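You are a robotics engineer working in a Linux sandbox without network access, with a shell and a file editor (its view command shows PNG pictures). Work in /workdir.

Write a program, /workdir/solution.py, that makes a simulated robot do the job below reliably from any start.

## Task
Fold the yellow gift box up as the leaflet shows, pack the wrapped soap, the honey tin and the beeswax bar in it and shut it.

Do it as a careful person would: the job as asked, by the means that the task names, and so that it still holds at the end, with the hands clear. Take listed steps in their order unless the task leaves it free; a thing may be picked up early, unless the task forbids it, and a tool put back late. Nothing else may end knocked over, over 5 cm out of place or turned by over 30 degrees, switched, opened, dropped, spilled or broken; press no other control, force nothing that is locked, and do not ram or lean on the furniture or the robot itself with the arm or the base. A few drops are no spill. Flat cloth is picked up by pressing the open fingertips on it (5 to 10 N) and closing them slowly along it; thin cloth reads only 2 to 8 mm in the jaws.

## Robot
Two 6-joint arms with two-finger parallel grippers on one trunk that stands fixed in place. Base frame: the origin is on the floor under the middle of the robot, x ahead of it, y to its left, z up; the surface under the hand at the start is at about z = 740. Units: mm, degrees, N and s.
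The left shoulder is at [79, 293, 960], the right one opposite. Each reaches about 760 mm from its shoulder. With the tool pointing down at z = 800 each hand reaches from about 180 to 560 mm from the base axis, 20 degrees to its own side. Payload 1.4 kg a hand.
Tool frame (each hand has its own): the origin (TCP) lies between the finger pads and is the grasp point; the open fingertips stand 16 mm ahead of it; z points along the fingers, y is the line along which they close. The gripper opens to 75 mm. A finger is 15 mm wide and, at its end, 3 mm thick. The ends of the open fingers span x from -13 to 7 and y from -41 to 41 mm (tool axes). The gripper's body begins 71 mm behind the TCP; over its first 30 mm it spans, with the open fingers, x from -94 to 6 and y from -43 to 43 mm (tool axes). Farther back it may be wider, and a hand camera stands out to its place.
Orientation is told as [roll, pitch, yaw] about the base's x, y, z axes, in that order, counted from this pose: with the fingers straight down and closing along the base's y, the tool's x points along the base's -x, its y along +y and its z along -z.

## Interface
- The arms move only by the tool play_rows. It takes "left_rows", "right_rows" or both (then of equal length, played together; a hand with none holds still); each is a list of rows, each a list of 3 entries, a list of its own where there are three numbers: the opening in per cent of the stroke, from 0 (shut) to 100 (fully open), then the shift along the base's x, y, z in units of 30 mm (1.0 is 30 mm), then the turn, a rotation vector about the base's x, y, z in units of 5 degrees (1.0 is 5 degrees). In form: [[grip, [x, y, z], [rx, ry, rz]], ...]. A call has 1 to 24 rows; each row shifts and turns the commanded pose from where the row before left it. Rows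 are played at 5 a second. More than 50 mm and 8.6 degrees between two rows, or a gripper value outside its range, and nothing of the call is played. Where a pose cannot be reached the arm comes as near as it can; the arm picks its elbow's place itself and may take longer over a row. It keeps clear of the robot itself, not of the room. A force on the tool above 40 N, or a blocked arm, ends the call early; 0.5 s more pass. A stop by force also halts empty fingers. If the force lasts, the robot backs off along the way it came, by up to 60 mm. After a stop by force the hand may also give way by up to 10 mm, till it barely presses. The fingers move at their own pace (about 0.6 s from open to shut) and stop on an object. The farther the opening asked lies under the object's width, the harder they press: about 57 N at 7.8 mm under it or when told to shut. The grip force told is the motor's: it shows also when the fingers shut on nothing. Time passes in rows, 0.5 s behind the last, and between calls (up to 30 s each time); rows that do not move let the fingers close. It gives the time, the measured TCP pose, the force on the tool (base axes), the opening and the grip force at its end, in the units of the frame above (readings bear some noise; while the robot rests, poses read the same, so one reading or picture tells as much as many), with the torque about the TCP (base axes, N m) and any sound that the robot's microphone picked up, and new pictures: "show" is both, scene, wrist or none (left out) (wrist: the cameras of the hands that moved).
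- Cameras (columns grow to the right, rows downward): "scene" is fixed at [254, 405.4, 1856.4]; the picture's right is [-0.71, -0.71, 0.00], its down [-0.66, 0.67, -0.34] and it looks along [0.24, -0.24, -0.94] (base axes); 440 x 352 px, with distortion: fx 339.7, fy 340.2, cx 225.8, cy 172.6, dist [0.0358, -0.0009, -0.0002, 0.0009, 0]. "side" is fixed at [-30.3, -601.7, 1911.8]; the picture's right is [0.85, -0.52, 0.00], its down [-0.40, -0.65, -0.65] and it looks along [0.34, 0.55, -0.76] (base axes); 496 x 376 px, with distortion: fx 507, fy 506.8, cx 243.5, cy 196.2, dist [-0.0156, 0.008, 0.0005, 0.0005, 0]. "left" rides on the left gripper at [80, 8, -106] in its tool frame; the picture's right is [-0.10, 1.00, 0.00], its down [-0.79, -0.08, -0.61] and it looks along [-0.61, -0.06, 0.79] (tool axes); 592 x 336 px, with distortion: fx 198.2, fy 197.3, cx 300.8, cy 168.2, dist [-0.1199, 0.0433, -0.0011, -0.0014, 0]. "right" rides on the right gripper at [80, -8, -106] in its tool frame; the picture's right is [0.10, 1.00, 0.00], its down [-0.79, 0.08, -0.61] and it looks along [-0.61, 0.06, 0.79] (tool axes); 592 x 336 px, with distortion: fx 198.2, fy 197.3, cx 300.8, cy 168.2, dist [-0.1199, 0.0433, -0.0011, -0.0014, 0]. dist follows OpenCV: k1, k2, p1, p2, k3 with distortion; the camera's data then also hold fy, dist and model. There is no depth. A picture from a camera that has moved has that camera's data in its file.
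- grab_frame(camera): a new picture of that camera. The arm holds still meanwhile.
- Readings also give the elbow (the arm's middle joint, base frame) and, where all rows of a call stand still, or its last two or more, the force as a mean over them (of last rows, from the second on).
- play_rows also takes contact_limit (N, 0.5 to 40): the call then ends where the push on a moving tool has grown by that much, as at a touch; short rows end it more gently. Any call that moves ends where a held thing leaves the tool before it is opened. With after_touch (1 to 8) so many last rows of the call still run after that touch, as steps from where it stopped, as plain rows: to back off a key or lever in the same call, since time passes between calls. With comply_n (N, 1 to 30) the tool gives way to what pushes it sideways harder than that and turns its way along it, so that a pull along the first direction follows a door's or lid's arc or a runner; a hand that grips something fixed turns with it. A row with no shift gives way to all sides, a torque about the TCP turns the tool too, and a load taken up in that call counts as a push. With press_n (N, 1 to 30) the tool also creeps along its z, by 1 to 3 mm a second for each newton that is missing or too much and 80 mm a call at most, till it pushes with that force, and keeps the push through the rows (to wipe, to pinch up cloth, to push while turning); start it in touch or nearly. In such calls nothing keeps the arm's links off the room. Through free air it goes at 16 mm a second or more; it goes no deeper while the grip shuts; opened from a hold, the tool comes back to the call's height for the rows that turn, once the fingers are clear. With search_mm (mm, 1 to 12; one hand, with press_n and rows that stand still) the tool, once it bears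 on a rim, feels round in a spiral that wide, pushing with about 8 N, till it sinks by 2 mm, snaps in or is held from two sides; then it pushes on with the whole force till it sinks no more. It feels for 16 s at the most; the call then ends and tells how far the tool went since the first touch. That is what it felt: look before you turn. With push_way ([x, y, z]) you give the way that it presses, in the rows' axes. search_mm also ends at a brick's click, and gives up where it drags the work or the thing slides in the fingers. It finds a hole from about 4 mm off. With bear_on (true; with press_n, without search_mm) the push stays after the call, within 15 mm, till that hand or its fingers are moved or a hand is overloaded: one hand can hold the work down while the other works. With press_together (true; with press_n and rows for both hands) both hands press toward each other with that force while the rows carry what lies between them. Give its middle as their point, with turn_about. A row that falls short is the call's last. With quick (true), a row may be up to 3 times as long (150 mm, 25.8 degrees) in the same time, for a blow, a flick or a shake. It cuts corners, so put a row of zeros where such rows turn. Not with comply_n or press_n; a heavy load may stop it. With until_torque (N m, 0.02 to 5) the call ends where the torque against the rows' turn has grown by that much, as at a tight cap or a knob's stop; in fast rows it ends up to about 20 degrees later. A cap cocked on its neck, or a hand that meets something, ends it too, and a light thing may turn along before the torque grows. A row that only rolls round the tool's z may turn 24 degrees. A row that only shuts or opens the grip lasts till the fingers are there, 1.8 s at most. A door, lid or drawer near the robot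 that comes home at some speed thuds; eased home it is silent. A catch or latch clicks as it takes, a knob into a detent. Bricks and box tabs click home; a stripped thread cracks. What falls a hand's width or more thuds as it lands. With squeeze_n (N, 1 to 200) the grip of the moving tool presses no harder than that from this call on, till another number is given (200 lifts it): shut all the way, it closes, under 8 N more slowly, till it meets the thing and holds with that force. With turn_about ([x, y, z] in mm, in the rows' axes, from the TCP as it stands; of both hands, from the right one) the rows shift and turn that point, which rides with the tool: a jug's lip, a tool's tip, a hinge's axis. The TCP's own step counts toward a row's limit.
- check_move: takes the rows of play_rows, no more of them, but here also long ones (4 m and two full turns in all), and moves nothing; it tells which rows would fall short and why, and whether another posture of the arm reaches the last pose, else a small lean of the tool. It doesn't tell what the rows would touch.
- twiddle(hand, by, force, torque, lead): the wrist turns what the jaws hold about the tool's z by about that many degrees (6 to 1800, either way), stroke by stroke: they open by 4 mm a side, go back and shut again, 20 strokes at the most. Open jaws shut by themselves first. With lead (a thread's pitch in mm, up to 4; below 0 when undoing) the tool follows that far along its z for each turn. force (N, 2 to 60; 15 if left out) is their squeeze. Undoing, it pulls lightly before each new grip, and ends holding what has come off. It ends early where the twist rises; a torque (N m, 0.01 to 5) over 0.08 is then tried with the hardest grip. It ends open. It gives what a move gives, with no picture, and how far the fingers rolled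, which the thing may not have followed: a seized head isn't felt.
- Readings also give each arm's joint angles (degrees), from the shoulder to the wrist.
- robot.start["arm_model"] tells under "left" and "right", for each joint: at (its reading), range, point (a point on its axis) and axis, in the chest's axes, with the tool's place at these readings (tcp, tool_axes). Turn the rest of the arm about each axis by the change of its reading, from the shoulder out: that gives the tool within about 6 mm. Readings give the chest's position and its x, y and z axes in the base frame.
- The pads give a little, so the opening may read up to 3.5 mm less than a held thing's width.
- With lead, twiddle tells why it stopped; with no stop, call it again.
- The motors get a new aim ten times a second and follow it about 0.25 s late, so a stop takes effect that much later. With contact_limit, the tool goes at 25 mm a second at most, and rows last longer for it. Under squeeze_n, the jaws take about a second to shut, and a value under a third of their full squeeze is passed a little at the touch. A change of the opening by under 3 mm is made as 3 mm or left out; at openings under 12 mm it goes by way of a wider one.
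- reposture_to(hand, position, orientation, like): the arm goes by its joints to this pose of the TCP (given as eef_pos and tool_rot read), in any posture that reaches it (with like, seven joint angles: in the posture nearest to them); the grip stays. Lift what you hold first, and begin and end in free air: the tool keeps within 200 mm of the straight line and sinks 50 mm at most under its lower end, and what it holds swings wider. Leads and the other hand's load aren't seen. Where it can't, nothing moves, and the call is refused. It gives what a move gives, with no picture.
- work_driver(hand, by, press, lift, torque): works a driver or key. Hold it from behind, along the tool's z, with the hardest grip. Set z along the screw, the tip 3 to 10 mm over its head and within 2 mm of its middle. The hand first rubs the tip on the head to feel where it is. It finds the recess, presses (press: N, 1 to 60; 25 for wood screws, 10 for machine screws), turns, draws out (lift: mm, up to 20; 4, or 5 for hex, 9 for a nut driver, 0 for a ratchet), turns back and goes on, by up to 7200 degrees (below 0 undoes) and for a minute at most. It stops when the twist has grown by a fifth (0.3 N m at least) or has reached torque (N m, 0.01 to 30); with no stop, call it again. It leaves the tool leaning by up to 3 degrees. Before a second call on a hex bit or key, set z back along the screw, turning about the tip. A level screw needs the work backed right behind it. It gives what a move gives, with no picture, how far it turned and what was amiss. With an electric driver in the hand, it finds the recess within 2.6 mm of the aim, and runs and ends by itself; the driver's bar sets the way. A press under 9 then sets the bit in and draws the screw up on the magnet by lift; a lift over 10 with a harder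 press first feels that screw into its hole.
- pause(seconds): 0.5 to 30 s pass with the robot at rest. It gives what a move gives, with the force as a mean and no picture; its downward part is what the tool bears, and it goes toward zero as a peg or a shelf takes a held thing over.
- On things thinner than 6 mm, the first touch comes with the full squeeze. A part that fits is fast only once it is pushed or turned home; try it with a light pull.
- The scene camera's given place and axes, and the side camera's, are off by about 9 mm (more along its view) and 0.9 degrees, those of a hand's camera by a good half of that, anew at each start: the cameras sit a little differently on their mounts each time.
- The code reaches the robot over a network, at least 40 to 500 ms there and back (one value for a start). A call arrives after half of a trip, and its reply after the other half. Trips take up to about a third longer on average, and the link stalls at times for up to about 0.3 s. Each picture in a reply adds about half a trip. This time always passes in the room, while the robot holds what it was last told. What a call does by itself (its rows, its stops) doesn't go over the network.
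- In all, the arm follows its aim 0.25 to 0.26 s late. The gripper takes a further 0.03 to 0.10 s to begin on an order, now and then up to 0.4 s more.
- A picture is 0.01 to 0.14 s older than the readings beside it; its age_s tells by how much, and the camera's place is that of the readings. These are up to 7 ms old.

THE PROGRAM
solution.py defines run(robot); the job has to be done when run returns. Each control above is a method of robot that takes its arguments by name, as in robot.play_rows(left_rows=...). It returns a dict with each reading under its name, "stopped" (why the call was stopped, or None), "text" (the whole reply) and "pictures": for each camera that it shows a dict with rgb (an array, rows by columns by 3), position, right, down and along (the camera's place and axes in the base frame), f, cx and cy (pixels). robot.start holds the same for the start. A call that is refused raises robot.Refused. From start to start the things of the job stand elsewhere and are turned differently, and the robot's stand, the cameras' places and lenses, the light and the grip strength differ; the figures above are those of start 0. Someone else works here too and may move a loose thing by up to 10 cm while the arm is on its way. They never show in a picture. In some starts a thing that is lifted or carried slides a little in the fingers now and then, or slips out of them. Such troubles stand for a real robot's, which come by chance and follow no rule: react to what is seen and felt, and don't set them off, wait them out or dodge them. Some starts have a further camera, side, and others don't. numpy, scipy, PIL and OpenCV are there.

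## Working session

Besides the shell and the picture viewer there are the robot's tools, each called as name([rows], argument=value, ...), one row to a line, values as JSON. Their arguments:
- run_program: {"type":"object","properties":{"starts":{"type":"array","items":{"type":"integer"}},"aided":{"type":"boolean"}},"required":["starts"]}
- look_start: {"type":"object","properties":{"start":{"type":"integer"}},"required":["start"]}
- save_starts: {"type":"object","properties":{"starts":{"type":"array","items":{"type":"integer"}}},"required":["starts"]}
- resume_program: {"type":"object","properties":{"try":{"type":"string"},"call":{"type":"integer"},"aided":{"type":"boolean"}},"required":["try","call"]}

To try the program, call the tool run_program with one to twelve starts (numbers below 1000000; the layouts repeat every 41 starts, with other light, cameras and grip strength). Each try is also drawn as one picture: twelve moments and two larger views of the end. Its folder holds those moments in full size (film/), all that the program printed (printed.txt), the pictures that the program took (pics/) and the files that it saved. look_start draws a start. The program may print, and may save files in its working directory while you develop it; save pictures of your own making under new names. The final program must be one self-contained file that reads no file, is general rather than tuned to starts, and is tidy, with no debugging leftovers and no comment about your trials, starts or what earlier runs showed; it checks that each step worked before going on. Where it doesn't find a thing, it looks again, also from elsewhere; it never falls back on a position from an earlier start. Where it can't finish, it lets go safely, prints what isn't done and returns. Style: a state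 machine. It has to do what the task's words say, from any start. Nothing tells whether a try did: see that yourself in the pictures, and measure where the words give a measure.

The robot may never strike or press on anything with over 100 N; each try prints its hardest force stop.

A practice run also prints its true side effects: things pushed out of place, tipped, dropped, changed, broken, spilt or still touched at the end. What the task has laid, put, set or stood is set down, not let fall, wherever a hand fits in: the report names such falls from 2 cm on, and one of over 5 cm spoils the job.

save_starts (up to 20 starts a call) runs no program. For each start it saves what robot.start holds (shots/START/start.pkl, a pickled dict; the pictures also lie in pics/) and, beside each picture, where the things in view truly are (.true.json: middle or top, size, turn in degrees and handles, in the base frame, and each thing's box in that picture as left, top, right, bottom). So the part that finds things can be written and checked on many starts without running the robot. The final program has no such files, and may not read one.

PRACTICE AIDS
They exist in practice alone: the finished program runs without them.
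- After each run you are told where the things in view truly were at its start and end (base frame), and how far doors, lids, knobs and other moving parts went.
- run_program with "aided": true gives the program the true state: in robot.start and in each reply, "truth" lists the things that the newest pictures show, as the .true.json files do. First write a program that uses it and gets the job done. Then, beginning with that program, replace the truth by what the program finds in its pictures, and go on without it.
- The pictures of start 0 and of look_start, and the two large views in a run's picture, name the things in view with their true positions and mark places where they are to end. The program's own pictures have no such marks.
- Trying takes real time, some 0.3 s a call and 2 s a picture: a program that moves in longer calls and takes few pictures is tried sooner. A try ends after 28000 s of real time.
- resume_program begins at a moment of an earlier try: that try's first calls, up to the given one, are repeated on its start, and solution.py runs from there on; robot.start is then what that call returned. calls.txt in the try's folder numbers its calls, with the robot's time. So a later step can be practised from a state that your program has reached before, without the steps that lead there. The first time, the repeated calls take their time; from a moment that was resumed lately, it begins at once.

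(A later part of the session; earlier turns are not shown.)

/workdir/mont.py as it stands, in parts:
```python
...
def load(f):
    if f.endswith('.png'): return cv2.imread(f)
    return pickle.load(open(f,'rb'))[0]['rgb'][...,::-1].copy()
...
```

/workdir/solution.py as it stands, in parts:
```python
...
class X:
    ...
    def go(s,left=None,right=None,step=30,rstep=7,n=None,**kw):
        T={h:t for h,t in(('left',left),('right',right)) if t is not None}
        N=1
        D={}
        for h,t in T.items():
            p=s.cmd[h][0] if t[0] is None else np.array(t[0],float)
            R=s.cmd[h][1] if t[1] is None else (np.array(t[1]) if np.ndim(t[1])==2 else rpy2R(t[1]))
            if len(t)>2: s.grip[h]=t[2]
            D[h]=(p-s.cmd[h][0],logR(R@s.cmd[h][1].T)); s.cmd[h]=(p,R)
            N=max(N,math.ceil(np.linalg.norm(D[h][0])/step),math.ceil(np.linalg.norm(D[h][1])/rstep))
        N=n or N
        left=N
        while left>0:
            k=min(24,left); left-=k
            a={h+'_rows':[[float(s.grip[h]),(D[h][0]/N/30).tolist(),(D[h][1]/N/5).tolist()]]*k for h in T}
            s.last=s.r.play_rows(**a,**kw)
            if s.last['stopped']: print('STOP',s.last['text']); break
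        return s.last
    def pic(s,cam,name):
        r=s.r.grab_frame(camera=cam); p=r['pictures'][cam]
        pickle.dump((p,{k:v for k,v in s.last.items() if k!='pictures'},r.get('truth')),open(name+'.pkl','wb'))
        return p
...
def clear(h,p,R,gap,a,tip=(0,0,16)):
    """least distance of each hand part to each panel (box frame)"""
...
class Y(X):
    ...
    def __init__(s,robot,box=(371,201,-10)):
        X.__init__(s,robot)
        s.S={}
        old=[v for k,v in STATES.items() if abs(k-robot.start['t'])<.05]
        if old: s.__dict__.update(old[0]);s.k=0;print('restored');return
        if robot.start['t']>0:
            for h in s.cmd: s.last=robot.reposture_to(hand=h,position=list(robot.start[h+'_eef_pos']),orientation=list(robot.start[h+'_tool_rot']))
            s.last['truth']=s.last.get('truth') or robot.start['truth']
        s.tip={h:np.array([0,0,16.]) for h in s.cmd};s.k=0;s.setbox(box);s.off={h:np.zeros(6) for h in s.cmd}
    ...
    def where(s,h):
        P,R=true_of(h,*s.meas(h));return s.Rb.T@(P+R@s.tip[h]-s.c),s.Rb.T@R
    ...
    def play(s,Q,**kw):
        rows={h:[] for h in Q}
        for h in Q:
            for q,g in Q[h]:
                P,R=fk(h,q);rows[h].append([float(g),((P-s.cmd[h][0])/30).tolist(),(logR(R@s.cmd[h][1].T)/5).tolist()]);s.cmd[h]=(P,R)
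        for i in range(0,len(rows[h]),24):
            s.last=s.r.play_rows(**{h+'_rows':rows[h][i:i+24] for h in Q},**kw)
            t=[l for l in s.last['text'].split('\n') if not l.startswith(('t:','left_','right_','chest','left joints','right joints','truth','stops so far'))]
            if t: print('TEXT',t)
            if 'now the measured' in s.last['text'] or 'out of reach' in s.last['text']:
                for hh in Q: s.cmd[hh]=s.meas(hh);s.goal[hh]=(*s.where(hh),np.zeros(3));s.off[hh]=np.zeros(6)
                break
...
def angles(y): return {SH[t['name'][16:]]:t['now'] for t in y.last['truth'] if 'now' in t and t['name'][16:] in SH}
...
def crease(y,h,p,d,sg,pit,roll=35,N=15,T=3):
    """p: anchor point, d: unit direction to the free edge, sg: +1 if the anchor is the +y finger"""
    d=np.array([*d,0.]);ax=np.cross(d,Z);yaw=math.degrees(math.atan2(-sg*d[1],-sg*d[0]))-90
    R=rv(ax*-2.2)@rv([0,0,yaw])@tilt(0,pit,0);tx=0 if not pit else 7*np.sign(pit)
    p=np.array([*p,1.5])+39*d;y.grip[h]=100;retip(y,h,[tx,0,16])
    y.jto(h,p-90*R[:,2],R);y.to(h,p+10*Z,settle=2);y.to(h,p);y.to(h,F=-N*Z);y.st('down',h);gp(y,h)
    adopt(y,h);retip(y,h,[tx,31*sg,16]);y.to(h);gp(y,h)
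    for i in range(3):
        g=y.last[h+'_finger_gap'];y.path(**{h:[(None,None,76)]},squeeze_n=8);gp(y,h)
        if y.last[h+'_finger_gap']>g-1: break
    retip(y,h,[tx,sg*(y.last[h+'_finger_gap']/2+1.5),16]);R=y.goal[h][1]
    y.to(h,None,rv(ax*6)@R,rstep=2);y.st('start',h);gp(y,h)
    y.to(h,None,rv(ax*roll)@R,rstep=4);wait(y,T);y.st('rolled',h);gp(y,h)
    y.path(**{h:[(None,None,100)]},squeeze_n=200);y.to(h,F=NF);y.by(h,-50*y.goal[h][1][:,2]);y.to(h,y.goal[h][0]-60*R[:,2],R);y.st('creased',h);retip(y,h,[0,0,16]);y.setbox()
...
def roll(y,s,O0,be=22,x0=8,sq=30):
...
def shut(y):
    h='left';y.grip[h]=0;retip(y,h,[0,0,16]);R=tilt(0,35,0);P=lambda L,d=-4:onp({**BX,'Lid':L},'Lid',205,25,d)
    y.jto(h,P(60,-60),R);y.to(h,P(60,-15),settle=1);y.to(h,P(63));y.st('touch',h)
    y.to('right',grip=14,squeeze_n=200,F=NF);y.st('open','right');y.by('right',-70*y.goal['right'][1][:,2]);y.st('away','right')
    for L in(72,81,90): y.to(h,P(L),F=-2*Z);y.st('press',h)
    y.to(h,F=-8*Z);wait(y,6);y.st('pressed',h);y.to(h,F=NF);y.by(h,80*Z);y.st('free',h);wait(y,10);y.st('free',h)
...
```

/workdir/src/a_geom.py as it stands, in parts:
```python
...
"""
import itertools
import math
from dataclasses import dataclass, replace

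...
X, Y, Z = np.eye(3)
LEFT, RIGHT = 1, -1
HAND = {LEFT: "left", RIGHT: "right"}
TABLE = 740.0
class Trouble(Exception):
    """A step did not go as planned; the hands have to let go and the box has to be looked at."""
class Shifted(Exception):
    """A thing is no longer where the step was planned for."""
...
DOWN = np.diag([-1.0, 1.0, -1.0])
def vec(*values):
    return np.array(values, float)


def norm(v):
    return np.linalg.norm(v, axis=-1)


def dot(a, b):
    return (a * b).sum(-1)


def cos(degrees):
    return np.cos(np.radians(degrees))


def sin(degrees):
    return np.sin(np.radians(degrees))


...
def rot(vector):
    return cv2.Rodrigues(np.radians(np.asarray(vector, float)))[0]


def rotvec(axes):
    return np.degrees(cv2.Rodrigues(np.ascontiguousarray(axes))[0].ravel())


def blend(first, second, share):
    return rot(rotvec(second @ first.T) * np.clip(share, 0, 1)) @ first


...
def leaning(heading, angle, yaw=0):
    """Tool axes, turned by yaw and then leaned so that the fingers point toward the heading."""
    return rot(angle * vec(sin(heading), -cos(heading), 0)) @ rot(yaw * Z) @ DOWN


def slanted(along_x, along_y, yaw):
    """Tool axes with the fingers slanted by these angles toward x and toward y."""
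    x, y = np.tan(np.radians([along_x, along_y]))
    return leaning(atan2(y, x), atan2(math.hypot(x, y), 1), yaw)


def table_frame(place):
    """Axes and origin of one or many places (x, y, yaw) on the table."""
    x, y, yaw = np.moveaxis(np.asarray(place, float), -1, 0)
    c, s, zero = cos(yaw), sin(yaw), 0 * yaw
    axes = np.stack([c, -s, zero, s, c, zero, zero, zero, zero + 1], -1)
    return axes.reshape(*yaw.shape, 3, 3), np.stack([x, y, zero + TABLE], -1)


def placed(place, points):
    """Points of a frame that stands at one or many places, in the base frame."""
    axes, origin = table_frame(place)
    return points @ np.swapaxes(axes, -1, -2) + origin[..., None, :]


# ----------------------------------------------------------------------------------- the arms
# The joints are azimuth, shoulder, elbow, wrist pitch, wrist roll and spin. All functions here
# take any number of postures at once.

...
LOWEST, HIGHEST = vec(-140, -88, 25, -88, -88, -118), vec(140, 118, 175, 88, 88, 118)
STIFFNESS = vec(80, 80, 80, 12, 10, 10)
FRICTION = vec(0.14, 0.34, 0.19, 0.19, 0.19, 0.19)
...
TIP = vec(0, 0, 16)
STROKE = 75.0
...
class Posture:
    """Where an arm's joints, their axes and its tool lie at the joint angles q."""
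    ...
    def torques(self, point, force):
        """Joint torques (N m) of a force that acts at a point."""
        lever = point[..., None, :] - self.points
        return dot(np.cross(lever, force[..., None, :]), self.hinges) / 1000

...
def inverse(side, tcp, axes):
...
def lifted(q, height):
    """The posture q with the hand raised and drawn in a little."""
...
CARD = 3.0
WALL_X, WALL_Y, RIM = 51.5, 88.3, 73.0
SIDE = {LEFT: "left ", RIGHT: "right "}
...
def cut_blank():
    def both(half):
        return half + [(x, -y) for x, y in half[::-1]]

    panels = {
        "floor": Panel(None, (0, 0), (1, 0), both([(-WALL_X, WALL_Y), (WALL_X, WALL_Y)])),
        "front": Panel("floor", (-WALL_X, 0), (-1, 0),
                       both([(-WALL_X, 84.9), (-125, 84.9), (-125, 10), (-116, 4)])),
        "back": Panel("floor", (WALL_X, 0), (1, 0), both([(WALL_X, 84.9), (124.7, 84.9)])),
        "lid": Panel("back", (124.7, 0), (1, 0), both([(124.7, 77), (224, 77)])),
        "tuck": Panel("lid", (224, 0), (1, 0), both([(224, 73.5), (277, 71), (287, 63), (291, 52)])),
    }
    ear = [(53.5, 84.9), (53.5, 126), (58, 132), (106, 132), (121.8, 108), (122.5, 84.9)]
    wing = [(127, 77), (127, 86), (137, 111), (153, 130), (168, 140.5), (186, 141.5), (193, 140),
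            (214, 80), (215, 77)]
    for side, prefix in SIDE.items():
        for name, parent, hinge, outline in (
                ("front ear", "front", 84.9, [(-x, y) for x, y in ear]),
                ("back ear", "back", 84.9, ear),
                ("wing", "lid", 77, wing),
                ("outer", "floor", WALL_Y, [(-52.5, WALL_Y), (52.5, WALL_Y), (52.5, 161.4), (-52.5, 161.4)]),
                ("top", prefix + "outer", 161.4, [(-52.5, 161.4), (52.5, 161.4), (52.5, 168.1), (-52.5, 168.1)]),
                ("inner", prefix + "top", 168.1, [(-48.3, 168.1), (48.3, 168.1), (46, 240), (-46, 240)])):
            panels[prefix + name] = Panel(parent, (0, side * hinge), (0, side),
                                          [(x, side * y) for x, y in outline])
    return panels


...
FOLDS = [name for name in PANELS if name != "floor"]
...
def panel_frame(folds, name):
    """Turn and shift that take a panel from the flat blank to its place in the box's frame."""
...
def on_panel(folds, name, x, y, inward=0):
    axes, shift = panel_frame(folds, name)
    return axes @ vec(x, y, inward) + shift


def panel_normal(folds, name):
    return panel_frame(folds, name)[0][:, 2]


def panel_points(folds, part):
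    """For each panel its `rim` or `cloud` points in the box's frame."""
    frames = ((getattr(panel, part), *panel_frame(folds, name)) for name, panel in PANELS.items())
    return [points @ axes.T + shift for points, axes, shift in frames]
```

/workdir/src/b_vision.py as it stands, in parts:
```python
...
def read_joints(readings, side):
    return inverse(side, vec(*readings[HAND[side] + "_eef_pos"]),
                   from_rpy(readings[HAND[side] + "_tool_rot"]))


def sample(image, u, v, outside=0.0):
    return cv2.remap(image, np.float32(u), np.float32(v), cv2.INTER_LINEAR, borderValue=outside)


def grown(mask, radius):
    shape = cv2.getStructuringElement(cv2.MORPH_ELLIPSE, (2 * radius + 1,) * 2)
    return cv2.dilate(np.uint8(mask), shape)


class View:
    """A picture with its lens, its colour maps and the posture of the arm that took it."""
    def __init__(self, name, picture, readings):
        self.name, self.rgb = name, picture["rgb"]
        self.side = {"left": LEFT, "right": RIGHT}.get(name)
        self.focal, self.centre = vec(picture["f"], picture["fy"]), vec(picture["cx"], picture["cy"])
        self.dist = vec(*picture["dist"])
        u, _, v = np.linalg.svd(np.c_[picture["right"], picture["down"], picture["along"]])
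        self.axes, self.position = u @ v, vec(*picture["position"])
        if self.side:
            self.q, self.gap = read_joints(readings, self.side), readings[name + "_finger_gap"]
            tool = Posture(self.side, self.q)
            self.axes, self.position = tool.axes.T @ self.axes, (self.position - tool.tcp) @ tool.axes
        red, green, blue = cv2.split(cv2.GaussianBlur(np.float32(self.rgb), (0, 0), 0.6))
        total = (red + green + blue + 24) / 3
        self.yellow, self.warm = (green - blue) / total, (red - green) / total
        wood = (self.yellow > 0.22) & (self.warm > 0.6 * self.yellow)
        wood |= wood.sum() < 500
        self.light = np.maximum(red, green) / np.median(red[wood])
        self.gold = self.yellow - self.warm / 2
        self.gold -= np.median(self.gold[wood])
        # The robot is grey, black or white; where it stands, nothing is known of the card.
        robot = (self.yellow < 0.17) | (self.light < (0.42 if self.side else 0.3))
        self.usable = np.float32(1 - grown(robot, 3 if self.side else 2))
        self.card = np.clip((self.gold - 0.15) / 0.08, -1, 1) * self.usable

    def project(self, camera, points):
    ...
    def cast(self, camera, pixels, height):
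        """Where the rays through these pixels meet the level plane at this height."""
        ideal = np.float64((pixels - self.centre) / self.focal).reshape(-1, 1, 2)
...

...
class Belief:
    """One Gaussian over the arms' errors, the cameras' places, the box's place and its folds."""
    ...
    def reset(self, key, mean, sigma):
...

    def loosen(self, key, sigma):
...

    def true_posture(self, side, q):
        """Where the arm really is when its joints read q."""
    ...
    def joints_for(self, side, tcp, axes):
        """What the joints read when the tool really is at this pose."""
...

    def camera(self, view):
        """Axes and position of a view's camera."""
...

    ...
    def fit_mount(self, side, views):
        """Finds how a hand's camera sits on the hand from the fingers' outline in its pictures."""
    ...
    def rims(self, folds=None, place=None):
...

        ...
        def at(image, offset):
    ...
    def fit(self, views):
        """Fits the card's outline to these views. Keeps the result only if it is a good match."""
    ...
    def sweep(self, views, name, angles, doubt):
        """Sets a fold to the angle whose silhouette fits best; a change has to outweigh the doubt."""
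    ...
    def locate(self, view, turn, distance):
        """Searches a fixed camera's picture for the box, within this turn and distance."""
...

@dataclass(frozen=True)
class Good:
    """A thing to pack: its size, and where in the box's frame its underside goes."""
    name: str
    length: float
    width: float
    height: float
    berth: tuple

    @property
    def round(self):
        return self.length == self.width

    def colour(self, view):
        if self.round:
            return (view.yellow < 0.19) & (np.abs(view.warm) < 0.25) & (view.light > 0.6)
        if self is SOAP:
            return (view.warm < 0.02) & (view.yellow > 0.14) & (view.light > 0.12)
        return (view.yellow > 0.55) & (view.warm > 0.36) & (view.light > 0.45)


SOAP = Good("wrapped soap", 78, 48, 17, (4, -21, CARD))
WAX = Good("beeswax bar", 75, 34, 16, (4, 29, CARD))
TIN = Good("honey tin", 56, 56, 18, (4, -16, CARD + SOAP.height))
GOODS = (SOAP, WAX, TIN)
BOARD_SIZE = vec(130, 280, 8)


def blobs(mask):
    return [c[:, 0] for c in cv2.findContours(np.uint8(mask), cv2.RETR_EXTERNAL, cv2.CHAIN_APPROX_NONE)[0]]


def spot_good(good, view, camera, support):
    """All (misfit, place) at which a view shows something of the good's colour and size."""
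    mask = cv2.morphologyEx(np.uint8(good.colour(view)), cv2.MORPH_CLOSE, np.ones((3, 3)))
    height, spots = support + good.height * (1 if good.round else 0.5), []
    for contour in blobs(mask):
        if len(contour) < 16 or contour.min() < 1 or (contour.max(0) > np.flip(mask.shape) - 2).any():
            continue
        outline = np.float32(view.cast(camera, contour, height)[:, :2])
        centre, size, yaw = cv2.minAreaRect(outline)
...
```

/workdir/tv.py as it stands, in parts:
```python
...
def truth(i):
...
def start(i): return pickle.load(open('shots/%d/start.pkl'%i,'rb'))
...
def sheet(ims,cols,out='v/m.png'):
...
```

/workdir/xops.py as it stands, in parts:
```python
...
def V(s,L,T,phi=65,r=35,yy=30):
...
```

```bash
cd /workdir; cat > t4.py <<'E'
exec(open('tv.py').read())
ims=[]
for i,c in((0,'right'),(4,'scene'),(28,'scene'),(33,'scene'),(39,'scene'),(25,'right'),(34,'scene'),(31,'right'),(13,'scene'),(12,'side')):
    s=start(i);T=truth(i);B=Belief();v=View(c,s['pictures'][c],s);b=T['beeswax bar']
    g=np.stack(np.meshgrid(np.arange(-70,70.),np.arange(-150,150.),[16]),-1)[:,:,0];P=placed((*b['centre'][:2],T['wrapped soap']['yaw']),g)
    u,w=np.moveaxis(v.project(B.camera(v),P),-1,0)
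    ims.append(np.vstack([sample(v.rgb[...,::-1].copy(),u,w)]+[cv2.applyColorMap(np.uint8(np.clip(sample(m,u,w),0,1)*255),cv2.COLORMAP_TURBO) for m in(v.yellow,v.warm+.2)]))
sheet(ims,10)
E
python3 t4.py
```

```text
(no output)
```

View /workdir/v/m.png

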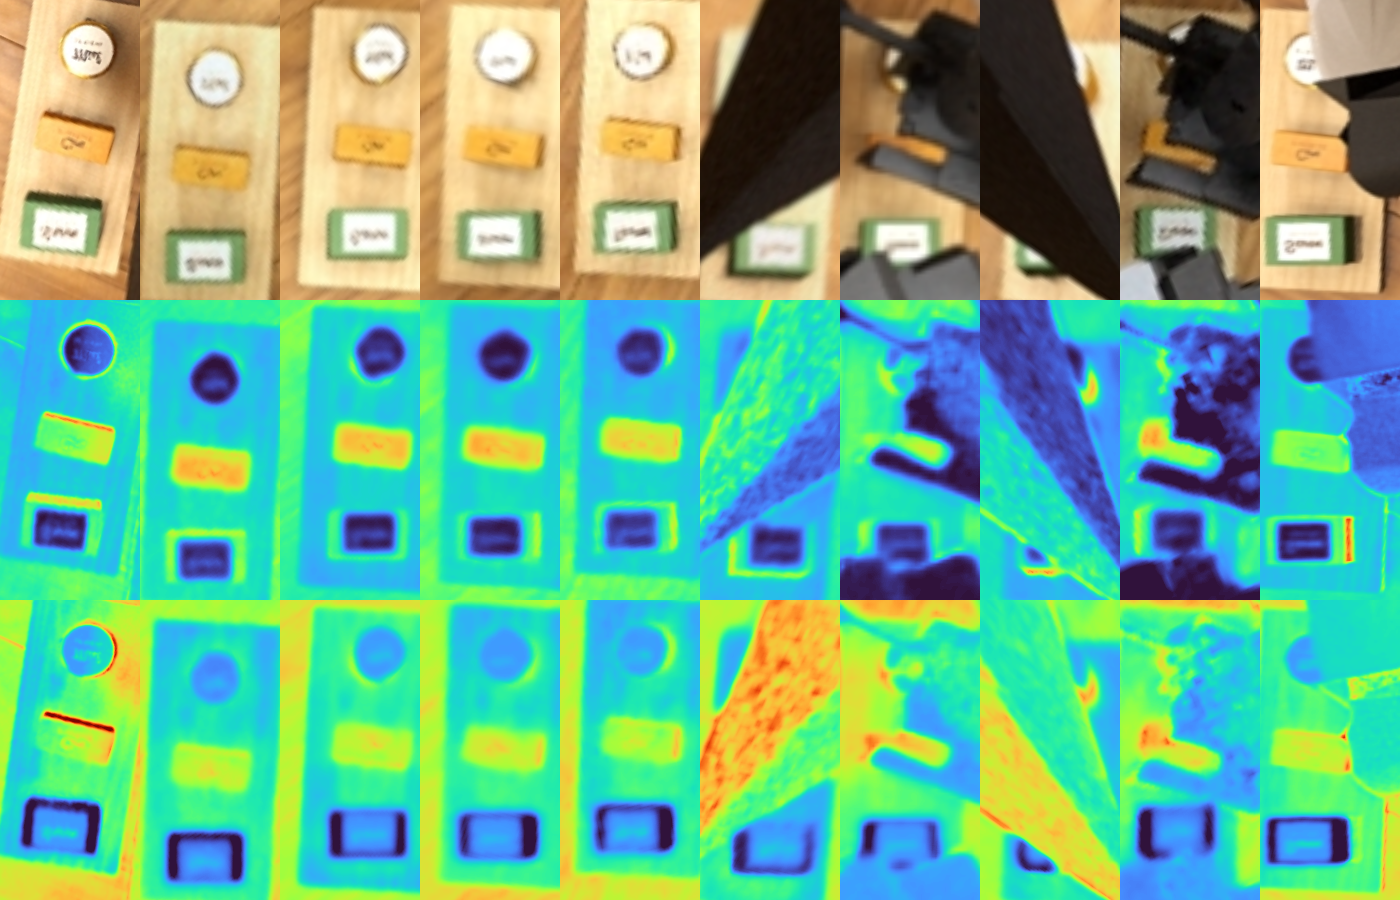

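```bash
cd /workdir; python3 - <<'E'
s=open('src/b_vision.py').read()
s=s[:s.index("@dataclass(frozen=True)\nclass Good")]+'''@dataclass(frozen=True)
class Good:
    """A thing to pack: its size, and where in the box's frame its underside goes."""
    name: str
    length: float
    width: float
    height: float
    berth: tuple

    @property
    def round(self):
        return self.length == self.width


SOAP = Good("wrapped soap", 78, 48, 17, (4, -21, CARD))
WAX = Good("beeswax bar", 75, 34, 16, (4, 29, CARD))
TIN = Good("honey tin", 56, 56, 18, (4, -16, CARD + SOAP.height))
GOODS = (SOAP, WAX, TIN)
BOARD_SIZE = vec(130, 280, 8)


def blobs(mask):
    return [c[:, 0] for c in cv2.findContours(np.uint8(mask), cv2.RETR_LIST, cv2.CHAIN_APPROX_NONE)[0]]


def standing_out(good, view):
    """The colour map in which a good is brighter than its surroundings, and levels to cut it at."""
    if good is SOAP:
        return -view.warm, np.arange(-0.16, 0.06, 0.04)
    if good is WAX:
        return view.yellow, np.arange(0.36, 0.75, 0.05)
    return -view.yellow, np.arange(-0.3, -0.05, 0.04)


def looks_like(good, view, inside, ring):
    warm, yellow = view.warm[inside], view.yellow[inside]
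    if good is SOAP:
        return np.mean((warm < 0.02) & (yellow > 0.15)) > 0.12 and np.mean(yellow < 0.2) > 0.1
    if good is WAX:
        return np.median(warm) > 0.2 and np.median(view.light[inside]) > 0.45
    return np.median(view.light[inside]) > 0.5 and np.percentile(view.warm[ring], 25) > np.median(warm) + 0.02


def spot_good(good, view, camera, support):
    """Each (misfit, place) at which a view shows something of a good's colour, shape and size."""
    image, levels = standing_out(good, view)
    height, spots = support + good.height * (1 if good.round else 0.5), []
    for contour in (c for level in levels for c in blobs(image > level) if 24 < len(c) < 600):
        if contour.min() < 1 or (contour.max(0) > np.flip(image.shape) - 2).any():
            continue
        hull = cv2.convexHull(contour)
        outline = np.float32(view.cast(camera, hull[:, 0], height)[:, :2])
        centre, size, yaw = cv2.minAreaRect(outline)
        yaw += 90 * (size[1] > size[0])
        ray = vec(*centre, height) - camera[1]
        pixel = norm(ray) / view.focal[0]
        if not (120 < centre[0] < 950 and abs(centre[1]) < 650) or norm(ray) > -2.2 * ray[2]:
            continue
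        # Seen at a slant, a block's sides widen its outline; of the tin only the top is white.
        slant = -6 if good.round else np.abs(ray @ rot(yaw * Z))[:2] / -ray[2] * good.height
        misfit = norm((np.sort(size)[::-1] + pixel / 2 - vec(good.length, good.width) - slant) / (4 + pixel))
        fill = cv2.contourArea(outline) / max(size[0] * size[1], 1)
        misfit += abs(fill - (0.79 if good.round else 0.93)) / 0.12
        if misfit > 2.5:
            continue
        inside = cv2.fillPoly(np.zeros(image.shape, np.uint8), [hull], 1)
        distance = cv2.distanceTransform(1 - inside, cv2.DIST_L2, 3) * pixel
        inside, ring = inside > 0, (distance > 2 + pixel) & (distance < 11 + pixel)
        contrast = np.median(image[inside]) - np.percentile(image[ring], 65)
        if contrast > 0.09 and np.mean(view.yellow[ring] < 0.13) < 0.35 and looks_like(good, view, inside, ring):
            spots.append((misfit + 0.1 / contrast, vec(*centre, yaw)))
    return spots


def spot_leaflet(view, camera):
    """The outline, cast on the table, of the large white sheet in a fixed camera's picture."""
    white = np.uint8((view.yellow < 0.17) & (view.light > 0.55))
    white = cv2.morphologyEx(white, cv2.MORPH_CLOSE, np.ones((3, 3)))
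    outlines = [view.cast(camera, cv2.convexHull(c)[:, 0], TABLE) for c in blobs(white) if len(c) > 120]
    sheets = [o for o in outlines
              if min(cv2.minAreaRect(np.float32(o[:, :2]))[1]) > 130 and o[:, 0].max() > 550]
    return max(sheets, key=lambda o: cv2.contourArea(np.float32(o[:, :2])), default=None)
'''
open('src/b_vision.py','w').write(s)
E
cat > t3.py <<'E'
exec(open('tv.py').read())
import collections;C=collections.Counter();E={c:[] for c in('scene','side','right')};tt=0
for i in range(40):
    s=start(i);T=truth(i);B=Belief();V={c:View(c,p,s) for c,p in s['pictures'].items()}
    B.locate(V['scene'],50,250);B.fit([V['scene']]);out=[]
    for sd in HAND: B.fit_mount(sd,[V[HAND[sd]]])
    for c in('left','side'): ok=B.fit([V[c]])
    for g in GOODS:
        t=T.get(g.name)
        for c in('scene','side','right'):
            t0=time.time();S=sorted(spot_good(g,V[c],B.camera(V[c]),748),key=lambda a:a[0]);tt=max(tt,time.time()-t0);vis=any(x['name']==g.name for x in json.load(open('shots/%d/pics/000_%s.true.json'%(i,c)))['things'])
            if not t: continue
            good=[(m,p) for m,p in S if norm(p[:2]-t['centre'][:2])<45];bad=[(m,p) for m,p in S if norm(p[:2]-t['centre'][:2])>=45]
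            C[g.name,c,'hit' if good else 'miss' if vis else '-']+=1
            if good and not g.round: E[c].append((good[0][1][2]-t['yaw']+90)%180-90)
            if bad: out.append('%s %s X%.1f(%d,%d) good %s'%(g.name,c,bad[0][0],*bad[0][1][:2],good and round(good[0][0],1)))
            if not good and vis and c=='scene': out.append('miss '+g.name)
    if out: print(i,' | '.join(out))
    if i in(3,5,13,18,33):
        Q=[]
        for c in('scene','side'):
            cam=B.camera(V[c]);o=spot_leaflet(V[c],cam);q=cv2.approxPolyDP(np.float32(o[:,:2]),30,True)[:,0];Q.append((cam[1],q))
        for a in Q[0][1]:
            b=Q[1][1][norm(Q[1][1]-a).argmin()];u,w=vec(*a,740)-Q[0][0],vec(*b,740)-Q[1][0];k=np.linalg.lstsq(np.c_[u,-w],Q[1][0]-Q[0][0],rcond=None)[0];print('   L',i,a,Q[0][0]+k[0]*u,norm(Q[0][0]+k[0]*u-Q[1][0]-k[1]*w).round())
print(sorted(C.items()),tt);print({c:np.percentile(np.abs(e),[50,95,100]) for c,e in E.items()})
E
python3 t3.py
```

```text
0 beeswax bar scene X1.6(323,-9) good 1.0
1 beeswax bar scene X1.9(801,614) good 0.7
   L 3 [1132.2  361.3] [1083.7  353.8  808.4] 116.0
   L 3 [806.1 297.4] [803.9 297.1 745. ] 1.0
   L 3 [701.8 701.9] [699.3 699.1 747.2] 0.0
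   L 3 [1003.7  880.3] [1078.   947.2  616.6] 174.0
4 beeswax bar side X1.5(758,608) good [] | beeswax bar right X0.9(429,-136) good [] | honey tin right X0.7(477,-68) good []
5 beeswax bar scene X1.8(753,625) good 0.7
   L 5 [1143.4  368.8] [1057.9  366.6  855.5] 120.0
   L 5 [811.3 319.5] [809.6 319.5 743.6] 2.0
   L 5 [687.9 719.9] [688.3 720.2 739. ] 6.0
   L 5 [990.1 859.9] [1275.1 1054.6  276.4] 112.0
6 beeswax bar scene X2.5(778,560) good 0.9 | beeswax bar side X1.1(322,89) good 1.2
7 beeswax bar scene X1.8(832,649) good 0.8 | beeswax bar side X2.2(883,570) good 1.3 | honey tin scene X2.1(548,-51) good 0.6
8 miss wrapped soap | beeswax bar scene X2.5(624,488) good [] | miss beeswax bar | beeswax bar side X1.9(645,475) good 1.1
9 miss wrapped soap | beeswax bar scene X2.7(826,609) good 2.7
10 beeswax bar scene X2.1(863,523) good 0.8 | beeswax bar side X2.7(891,599) good 1.2
11 miss wrapped soap
12 beeswax bar scene X2.8(852,543) good 0.7 | beeswax bar right X1.9(518,-212) good [] | honey tin right X2.3(439,-185) good 1.3
13 miss wrapped soap | miss beeswax bar | miss honey tin
   L 13 [1216.5  389.9] [1099.7  387.1  870.7] 146.0
   L 13 [850.6 328. ] [844.6 328.3 750.5] 8.0
   L 13 [694.3 716.8] [690.7 714.2 748.3] 1.0
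   L 13 [985.6 876.9] [1124.2  968.1  538.7] 175.0
   L 13 [1048.2  844.3] [1150.6  902.7  602.5] 113.0
14 miss honey tin
15 beeswax bar scene X2.6(689,633) good 0.5 | beeswax bar side X2.4(828,641) good 1.2
16 miss beeswax bar
17 wrapped soap right X2.5(485,-155) good [] | beeswax bar scene X2.7(663,586) good 0.9 | honey tin scene X2.3(481,-216) good 1.0
18 beeswax bar scene X2.6(399,27) good 0.6
   L 18 [737.5 342.2] [737.1 342.1 741. ] 5.0
   L 18 [661.9 753.5] [662.  753.6 739.7] 2.0
   L 18 [977.9 931.7] [1157.8 1095.4  459.8] 274.0
   L 18 [1070.2  400.7] [1044.5  396.   775.7] 122.0
20 miss wrapped soap | beeswax bar scene X1.8(772,614) good 0.8
22 miss wrapped soap | beeswax bar scene X2.5(855,524) good 0.6
23 beeswax bar side X2.1(786,552) good []
24 beeswax bar side X2.4(761,487) good [] | honey tin scene X1.9(447,-314) good 1.1
27 beeswax bar scene X1.5(769,630) good 0.8 | beeswax bar side X2.6(900,603) good 1.3
28 beeswax bar side X2.9(699,546) good 1.3
29 miss wrapped soap | miss beeswax bar | miss honey tin
30 beeswax bar scene X2.5(728,597) good 0.8 | beeswax bar side X2.9(732,571) good 1.0
32 beeswax bar side X1.7(772,428) good 2.4
33 beeswax bar scene X2.3(733,564) good 1.3 | honey tin scene X2.7(433,-162) good 0.9
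   L 33 [1149.3  276.4] [ 904.8  291.8 1006.9] 1.0
   L 33 [763.5 259.4] [761.2 259.7 744. ] 1.0
   L 33 [667.1 664.9] [663.2 662.4 748.2] 5.0
   L 33 [931.2 779.9] [1112.4  883.   486.5] 192.0
   L 33 [1031.6  745.9] [1167.6  809.1  571.6] 90.0
34 miss wrapped soap | beeswax bar scene X2.4(821,546) good [] | miss beeswax bar | miss honey tin
35 miss wrapped soap
36 beeswax bar scene X2.3(768,529) good 1.3 | miss honey tin
37 beeswax bar scene X2.5(702,581) good 0.9 | miss honey tin
38 beeswax bar scene X2.6(697,568) good [] | miss beeswax bar | beeswax bar side X2.1(732,533) good 0.9
[(('beeswax bar', 'right', 'hit'), 30), (('beeswax bar', 'right', 'miss'), 10), (('beeswax bar', 'scene', 'hit'), 34), (('beeswax bar', 'scene', 'miss'), 6), (('beeswax bar', 'side', 'hit'), 31), (('beeswax bar', 'side', 'miss'), 9), (('honey tin', 'right', 'hit'), 25), (('honey tin', 'right', 'miss'), 15), (('honey tin', 'scene', 'hit'), 34), (('honey tin', 'scene', 'miss'), 6), (('honey tin', 'side', 'hit'), 28), (('honey tin', 'side', 'miss'), 12), (('wrapped soap', 'right', 'hit'), 27), (('wrapped soap', 'right', 'miss'), 13), (('wrapped soap', 'scene', 'hit'), 31), (('wrapped soap', 'scene', 'miss'), 9), (('wrapped soap', 'side', 'hit'), 31), (('wrapped soap', 'side', 'miss'), 9)] 0.05701780319213867
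{'scene': array([0.7, 2.3, 3.8]), 'side': array([ 0.9,  4.5, 11.8]), 'right': array([2.5, 6. , 9.5])}
```

```bash
cd /workdir; python3 - <<'E'
s=open('src/b_vision.py').read()
s=s[:s.index("def spot_leaflet")]+'''def spot_leaflet(view, camera):
    """The corners of the tent that the leaflet forms, from its white face in a fixed camera."""
    white = np.uint8((view.yellow < 0.17) & (view.light > 0.55))
    white = cv2.morphologyEx(white, cv2.MORPH_CLOSE, np.ones((3, 3)))
    outlines = [np.float32(view.cast(camera, c, TABLE)[:, :2]) for c in blobs(white) if len(c) > 120]
    sheets = [o for o in outlines if min(cv2.minAreaRect(o)[1]) > 130 and o[:, 0].mean() > 520]
    if not sheets:
        return None
    sheet = max(sheets, key=cv2.contourArea)
    corners = cv2.approxPolyDP(cv2.convexHull(sheet, clockwise=False), 15, True)[:, 0]
    left, right = max(zip(corners, np.roll(corners, -1, 0)), key=lambda edge: edge[0][1] - edge[1][1])
    along = vec(*(left - right), 0) / norm(left - right)
    back, foot = np.cross(along, Z), vec(*right, TABLE)
    width, depth, height = LEAFLET_SIZE
    return np.array([foot + a * along + b * back + c * Z for a in (-5, width + 20)
                     for b, c in ((-5, 0), (depth / 2 - 20, height), (depth / 2 + 20, height), (depth, 0))])
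'''
s=s.replace("BOARD_SIZE = vec(130, 280, 8)\n","BOARD_SIZE = vec(130, 280, 8)\nLEAFLET_SIZE = vec(430, 300, 275)\n")
s=s.replace("return np.median(warm) > 0.2 and np.median(view.light[inside]) > 0.45","return np.median(warm) > 0.33 * np.median(yellow) and np.median(view.light[inside]) > 0.45")
open('src/b_vision.py','w').write(s)
E
cat > src/c_motion.py <<'E'


# ------------------------------------------------------------------------------------- motion

FULL_SQUEEZE = 200
FLIP = vec(1, -1, 1)


@dataclass(frozen=True, eq=False)
class Move:
    """A goal for a hand: its `tip` at `point`, with these axes, pushing with `force`."""
    point: np.ndarray
    axes: np.ndarray
    gap: float
    force: np.ndarray
    tip: np.ndarray
    squeeze: float = FULL_SQUEEZE
    stride: float = 22      # mm a row
    stage: int = 0          # the part of its path that the move belongs to
    trim: float = None      # the hand is corrected if it ends farther off than this
    relax: bool = False     # corrections made under load are dropped
    dwell: float = 0
    expect: tuple = None    # the range in which the opening has to end

    def then(self, point=None, axes=None, **changes):
        once = dict(trim=None, relax=False, dwell=0, expect=None)
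        return replace(self, point=self.point if point is None else np.asarray(point, float),
                       axes=self.axes if axes is None else axes, **{**once, **changes})

    def moved(self, axes, shift):
        return replace(self, point=axes @ self.point + shift, axes=axes @ self.axes, force=axes @ self.force)

    def turned(self, vector, centre):
        turn = rot(vector)
        return self.then(turn @ (self.point - centre) + centre, turn @ self.axes)

    def mirrored(self):
        return replace(self, point=self.point * FLIP, axes=self.axes * np.outer(FLIP, FLIP),
                       force=self.force * FLIP, tip=self.tip * FLIP)


class Path(list):
    """Moves in a row; each takes from the one before what it does not change."""

    @classmethod
    def start(cls, point, axes, gap, tip=TIP):
        return cls([Move(np.asarray(point, float), axes, gap, 0 * Z, tip)])

    def to(self, point=None, axes=None, **changes):
        self.append(self[-1].then(point, axes, **changes))
        return self

    def back(self, distance):
        return self.to(self[-1].point - distance * self[-1].axes[:, 2])

    def stage(self, number):
        return Path(move for move in self if move.stage == number)

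    def on(self, side):
        """A path that was written for the left hand, for the hand of this side."""
        return self if side == LEFT else Path(move.mirrored() for move in self)


def joints_at(belief, side, move, places):
    """The joint angles of a move at one or many places of its frame, with the force's share."""
    axes, origin = table_frame(places)
    point, tool = axes @ move.point + origin, axes @ move.axes
    q = belief.joints_for(side, point - tool @ move.tip, tool)
    if move.force.any():
        q = q + np.degrees(Posture(side, q).torques(point, axes @ move.force) / STIFFNESS)
    return q


ON_TABLE = vec(0, 0, 0)


class Arm:
    """What an arm has been told. Its goal is kept in the frame ON_TABLE."""

    def __init__(self, side, readings):
        self.side, self.name = side, HAND[side]
        self.gap, self.squeeze = min(readings[self.name + "_finger_gap"], STROKE), FULL_SQUEEZE
        self.goal = None
        self.restart(read_joints(readings, side))

    def restart(self, q):
        self.aim, self.sent, self.lead, self.trim = q, q, np.zeros(6), np.zeros(6)

    def command(self, aim):
        """The joint angles to send for an aim: friction is led by as much as it holds back."""
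        self.lead = np.clip(self.lead + (aim - self.aim) / 0.2, -1, 1)
        self.aim = aim
        return np.clip(aim + FRICTION * self.lead, LOWEST + 0.1, HIGHEST - 0.1)

    def shifts(self, postures):
        """Shift and turn of the tool from each posture to the next, from the last one sent."""
        tool = Posture(self.side, np.vstack([self.sent, postures]))
        turns = [rotvec(b @ a.T) for a, b in zip(tool.axes, tool.axes[1:])]
        return np.diff(tool.tcp, axis=0), np.array(turns)


class Rig:
    """Moves the arms. Forces are made by aiming beyond the contact as far as the joints yield."""

    def __init__(self, robot, belief):
        self.robot, self.belief, self.readings = robot, belief, robot.start
        self.arms = {side: Arm(side, robot.start) for side in HAND}
        self.fixed_cameras = [name for name in ("scene", "side") if name in robot.start["pictures"]]
        self.clicks = 0

    def call(self, control, **arguments):
        try:
            reply = getattr(self.robot, control)(**arguments)
        except self.robot.Refused as refusal:
            raise Trouble(f"{control} was refused: {refusal}") from None
        self.readings = {**self.readings, **reply}
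        self.clicks += any("heard" in line and "click" in line for line in reply["text"].splitlines())
        return reply

    def view(self, name):
        return View(name, self.call("grab_frame", camera=name)["pictures"][name], self.readings)

    def gap(self, side):
        return self.readings[HAND[side] + "_finger_gap"]

    def joints(self, side):
        return read_joints(self.readings, side)

    def measured(self, side, tip=TIP):
        """Where a hand really is, as a move in the frame ON_TABLE."""
        arm = self.belief.true_posture(side, self.joints(side))
        return Move(arm.tcp + arm.axes @ tip - TABLE * Z, arm.axes, self.arms[side].gap, 0 * Z, tip,
                    self.arms[side].squeeze)

    def goal(self, side, place):
        """A hand's present goal in the frame at this place."""
        axes, origin = table_frame(place)
        return self.arms[side].goal.then(stride=22).moved(axes.T, axes.T @ (TABLE * Z - origin))

    def play(self, tracks, **options):
        """Plays each hand's (joint angles, opening) pairs, split where one row would be too long."""
        arms = [self.arms[side] for side in tracks]
        postures = [np.array([arm.command(q) for q, _ in tracks[arm.side]]) for arm in arms]
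        lengths = [np.maximum(norm(shifts) / 47, norm(turns) / 8.2)
                   for shifts, turns in (arm.shifts(qs) for arm, qs in zip(arms, postures))]
        parts = np.floor(np.max(lengths, 0)).astype(int) + 1
        rows, sent = {}, {}
        for arm, qs in zip(arms, postures):
            before = np.vstack([arm.sent, qs[:-1]])
            sent[arm] = np.vstack([np.linspace(a, b, n + 1)[1:] for a, b, n in zip(before, qs, parts)])
            gaps = np.repeat([gap for _, gap in tracks[arm.side]], parts)
            rows[arm] = [[float(np.clip(100 * gap / STROKE, 0, 100)), (shift / 30).round(5).tolist(),
                          (turn / 5).round(5).tolist()] for gap, shift, turn in zip(gaps, *arm.shifts(sent[arm]))]
        for first in range(0, parts.sum(), 24):
            reply = self.call("play_rows", **{arm.name + "_rows": rows[arm][first:first + 24] for arm in arms},
                              **options)
            for arm in arms:
                arm.sent, arm.gap = sent[arm][:first + 24][-1], rows[arm][:first + 24][-1][0] * STROKE / 100
            if reply["stopped"] or "out of reach" in reply["text"]:
                for arm in arms:
                    arm.restart(self.joints(arm.side))
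                    arm.goal = self.measured(arm.side)
                raise Trouble(f"a move was cut short: {reply['stopped'] or 'out of reach'}")

    def between(self, arm, move, count):
        """The joint angles on a straight way from an arm's goal to the next."""
        old, track = arm.goal, []
        for share in np.arange(1, count + 1) / count:
            mixed = {key: getattr(old, key) * (1 - share) + getattr(move, key) * share
                     for key in ("point", "force", "tip")}
            q = joints_at(self.belief, arm.side, replace(move, axes=blend(old.axes, move.axes, share), **mixed),
                          ON_TABLE)
            if leeway(arm.side, q) < -3:
                raise Trouble(f"the {arm.name} hand cannot reach that far")
            track.append((q + arm.trim * (1 - share * move.relax), move.gap))
        arm.goal, arm.trim = move, arm.trim * (not move.relax)
        return track

    def correct(self, arm):
        """Aims again for what the arm has fallen short of its goal."""
        for _ in range(1 if arm.goal.trim > 2 else 2):
            if norm(self.measured(arm.side, arm.goal.tip).point - arm.goal.point) < arm.goal.trim:
                return
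            wanted = joints_at(self.belief, arm.side, arm.goal.then(force=0 * Z), ON_TABLE)
            arm.trim = arm.trim + np.clip(0.8 * (wanted - self.joints(arm.side)), -5, 5)
            self.play({arm.side: self.between(arm, replace(arm.goal, relax=False), 1)})

    def follow(self, paths, place):
        """Takes one hand, or both in step, along paths that are given in the frame at this place."""
        axes, origin = table_frame(place)
        arms = [self.arms[side] for side in paths]
        tracks, options = {side: [] for side in paths}, {}

        def flush():
            if tracks[arms[0].side]:
                self.play(tracks, **options)
            for track in (*tracks.values(), options):
                track.clear()

        def rest(count):
            for track in tracks.values():
                track += track[-1:] * count

        for moves in zip(*paths.values()):
            moves = [move.moved(axes, origin - TABLE * Z) for move in moves]
            first, move = arms[0], moves[0]
            if len(arms) == 1 and move.squeeze != first.squeeze:
                flush()
                options["squeeze_n"] = first.squeeze = move.squeeze
            if move.gap != first.goal.gap:
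                rest(1)
            count = max(rows_between(arm.goal, goal) for arm, goal in zip(arms, moves))
            for arm, goal in zip(arms, moves):
                tracks[arm.side] += self.between(arm, goal, count)
            if move.trim:
                flush()
                self.correct(first)
            if move.dwell > 1 or (move.dwell and move.trim):
                flush()
                self.call("pause", seconds=max(move.dwell, 0.5))
            else:
                rest(round(5 * move.dwell))
            if move.expect:
                flush()
                if not move.expect[0] <= self.gap(first.side) <= move.expect[1]:
                    raise Trouble(f"the {first.name} fingers are {self.gap(first.side):.1f} mm apart, "
                                  f"not {move.expect[0]:.0f} to {move.expect[1]:.0f}")
        flush()

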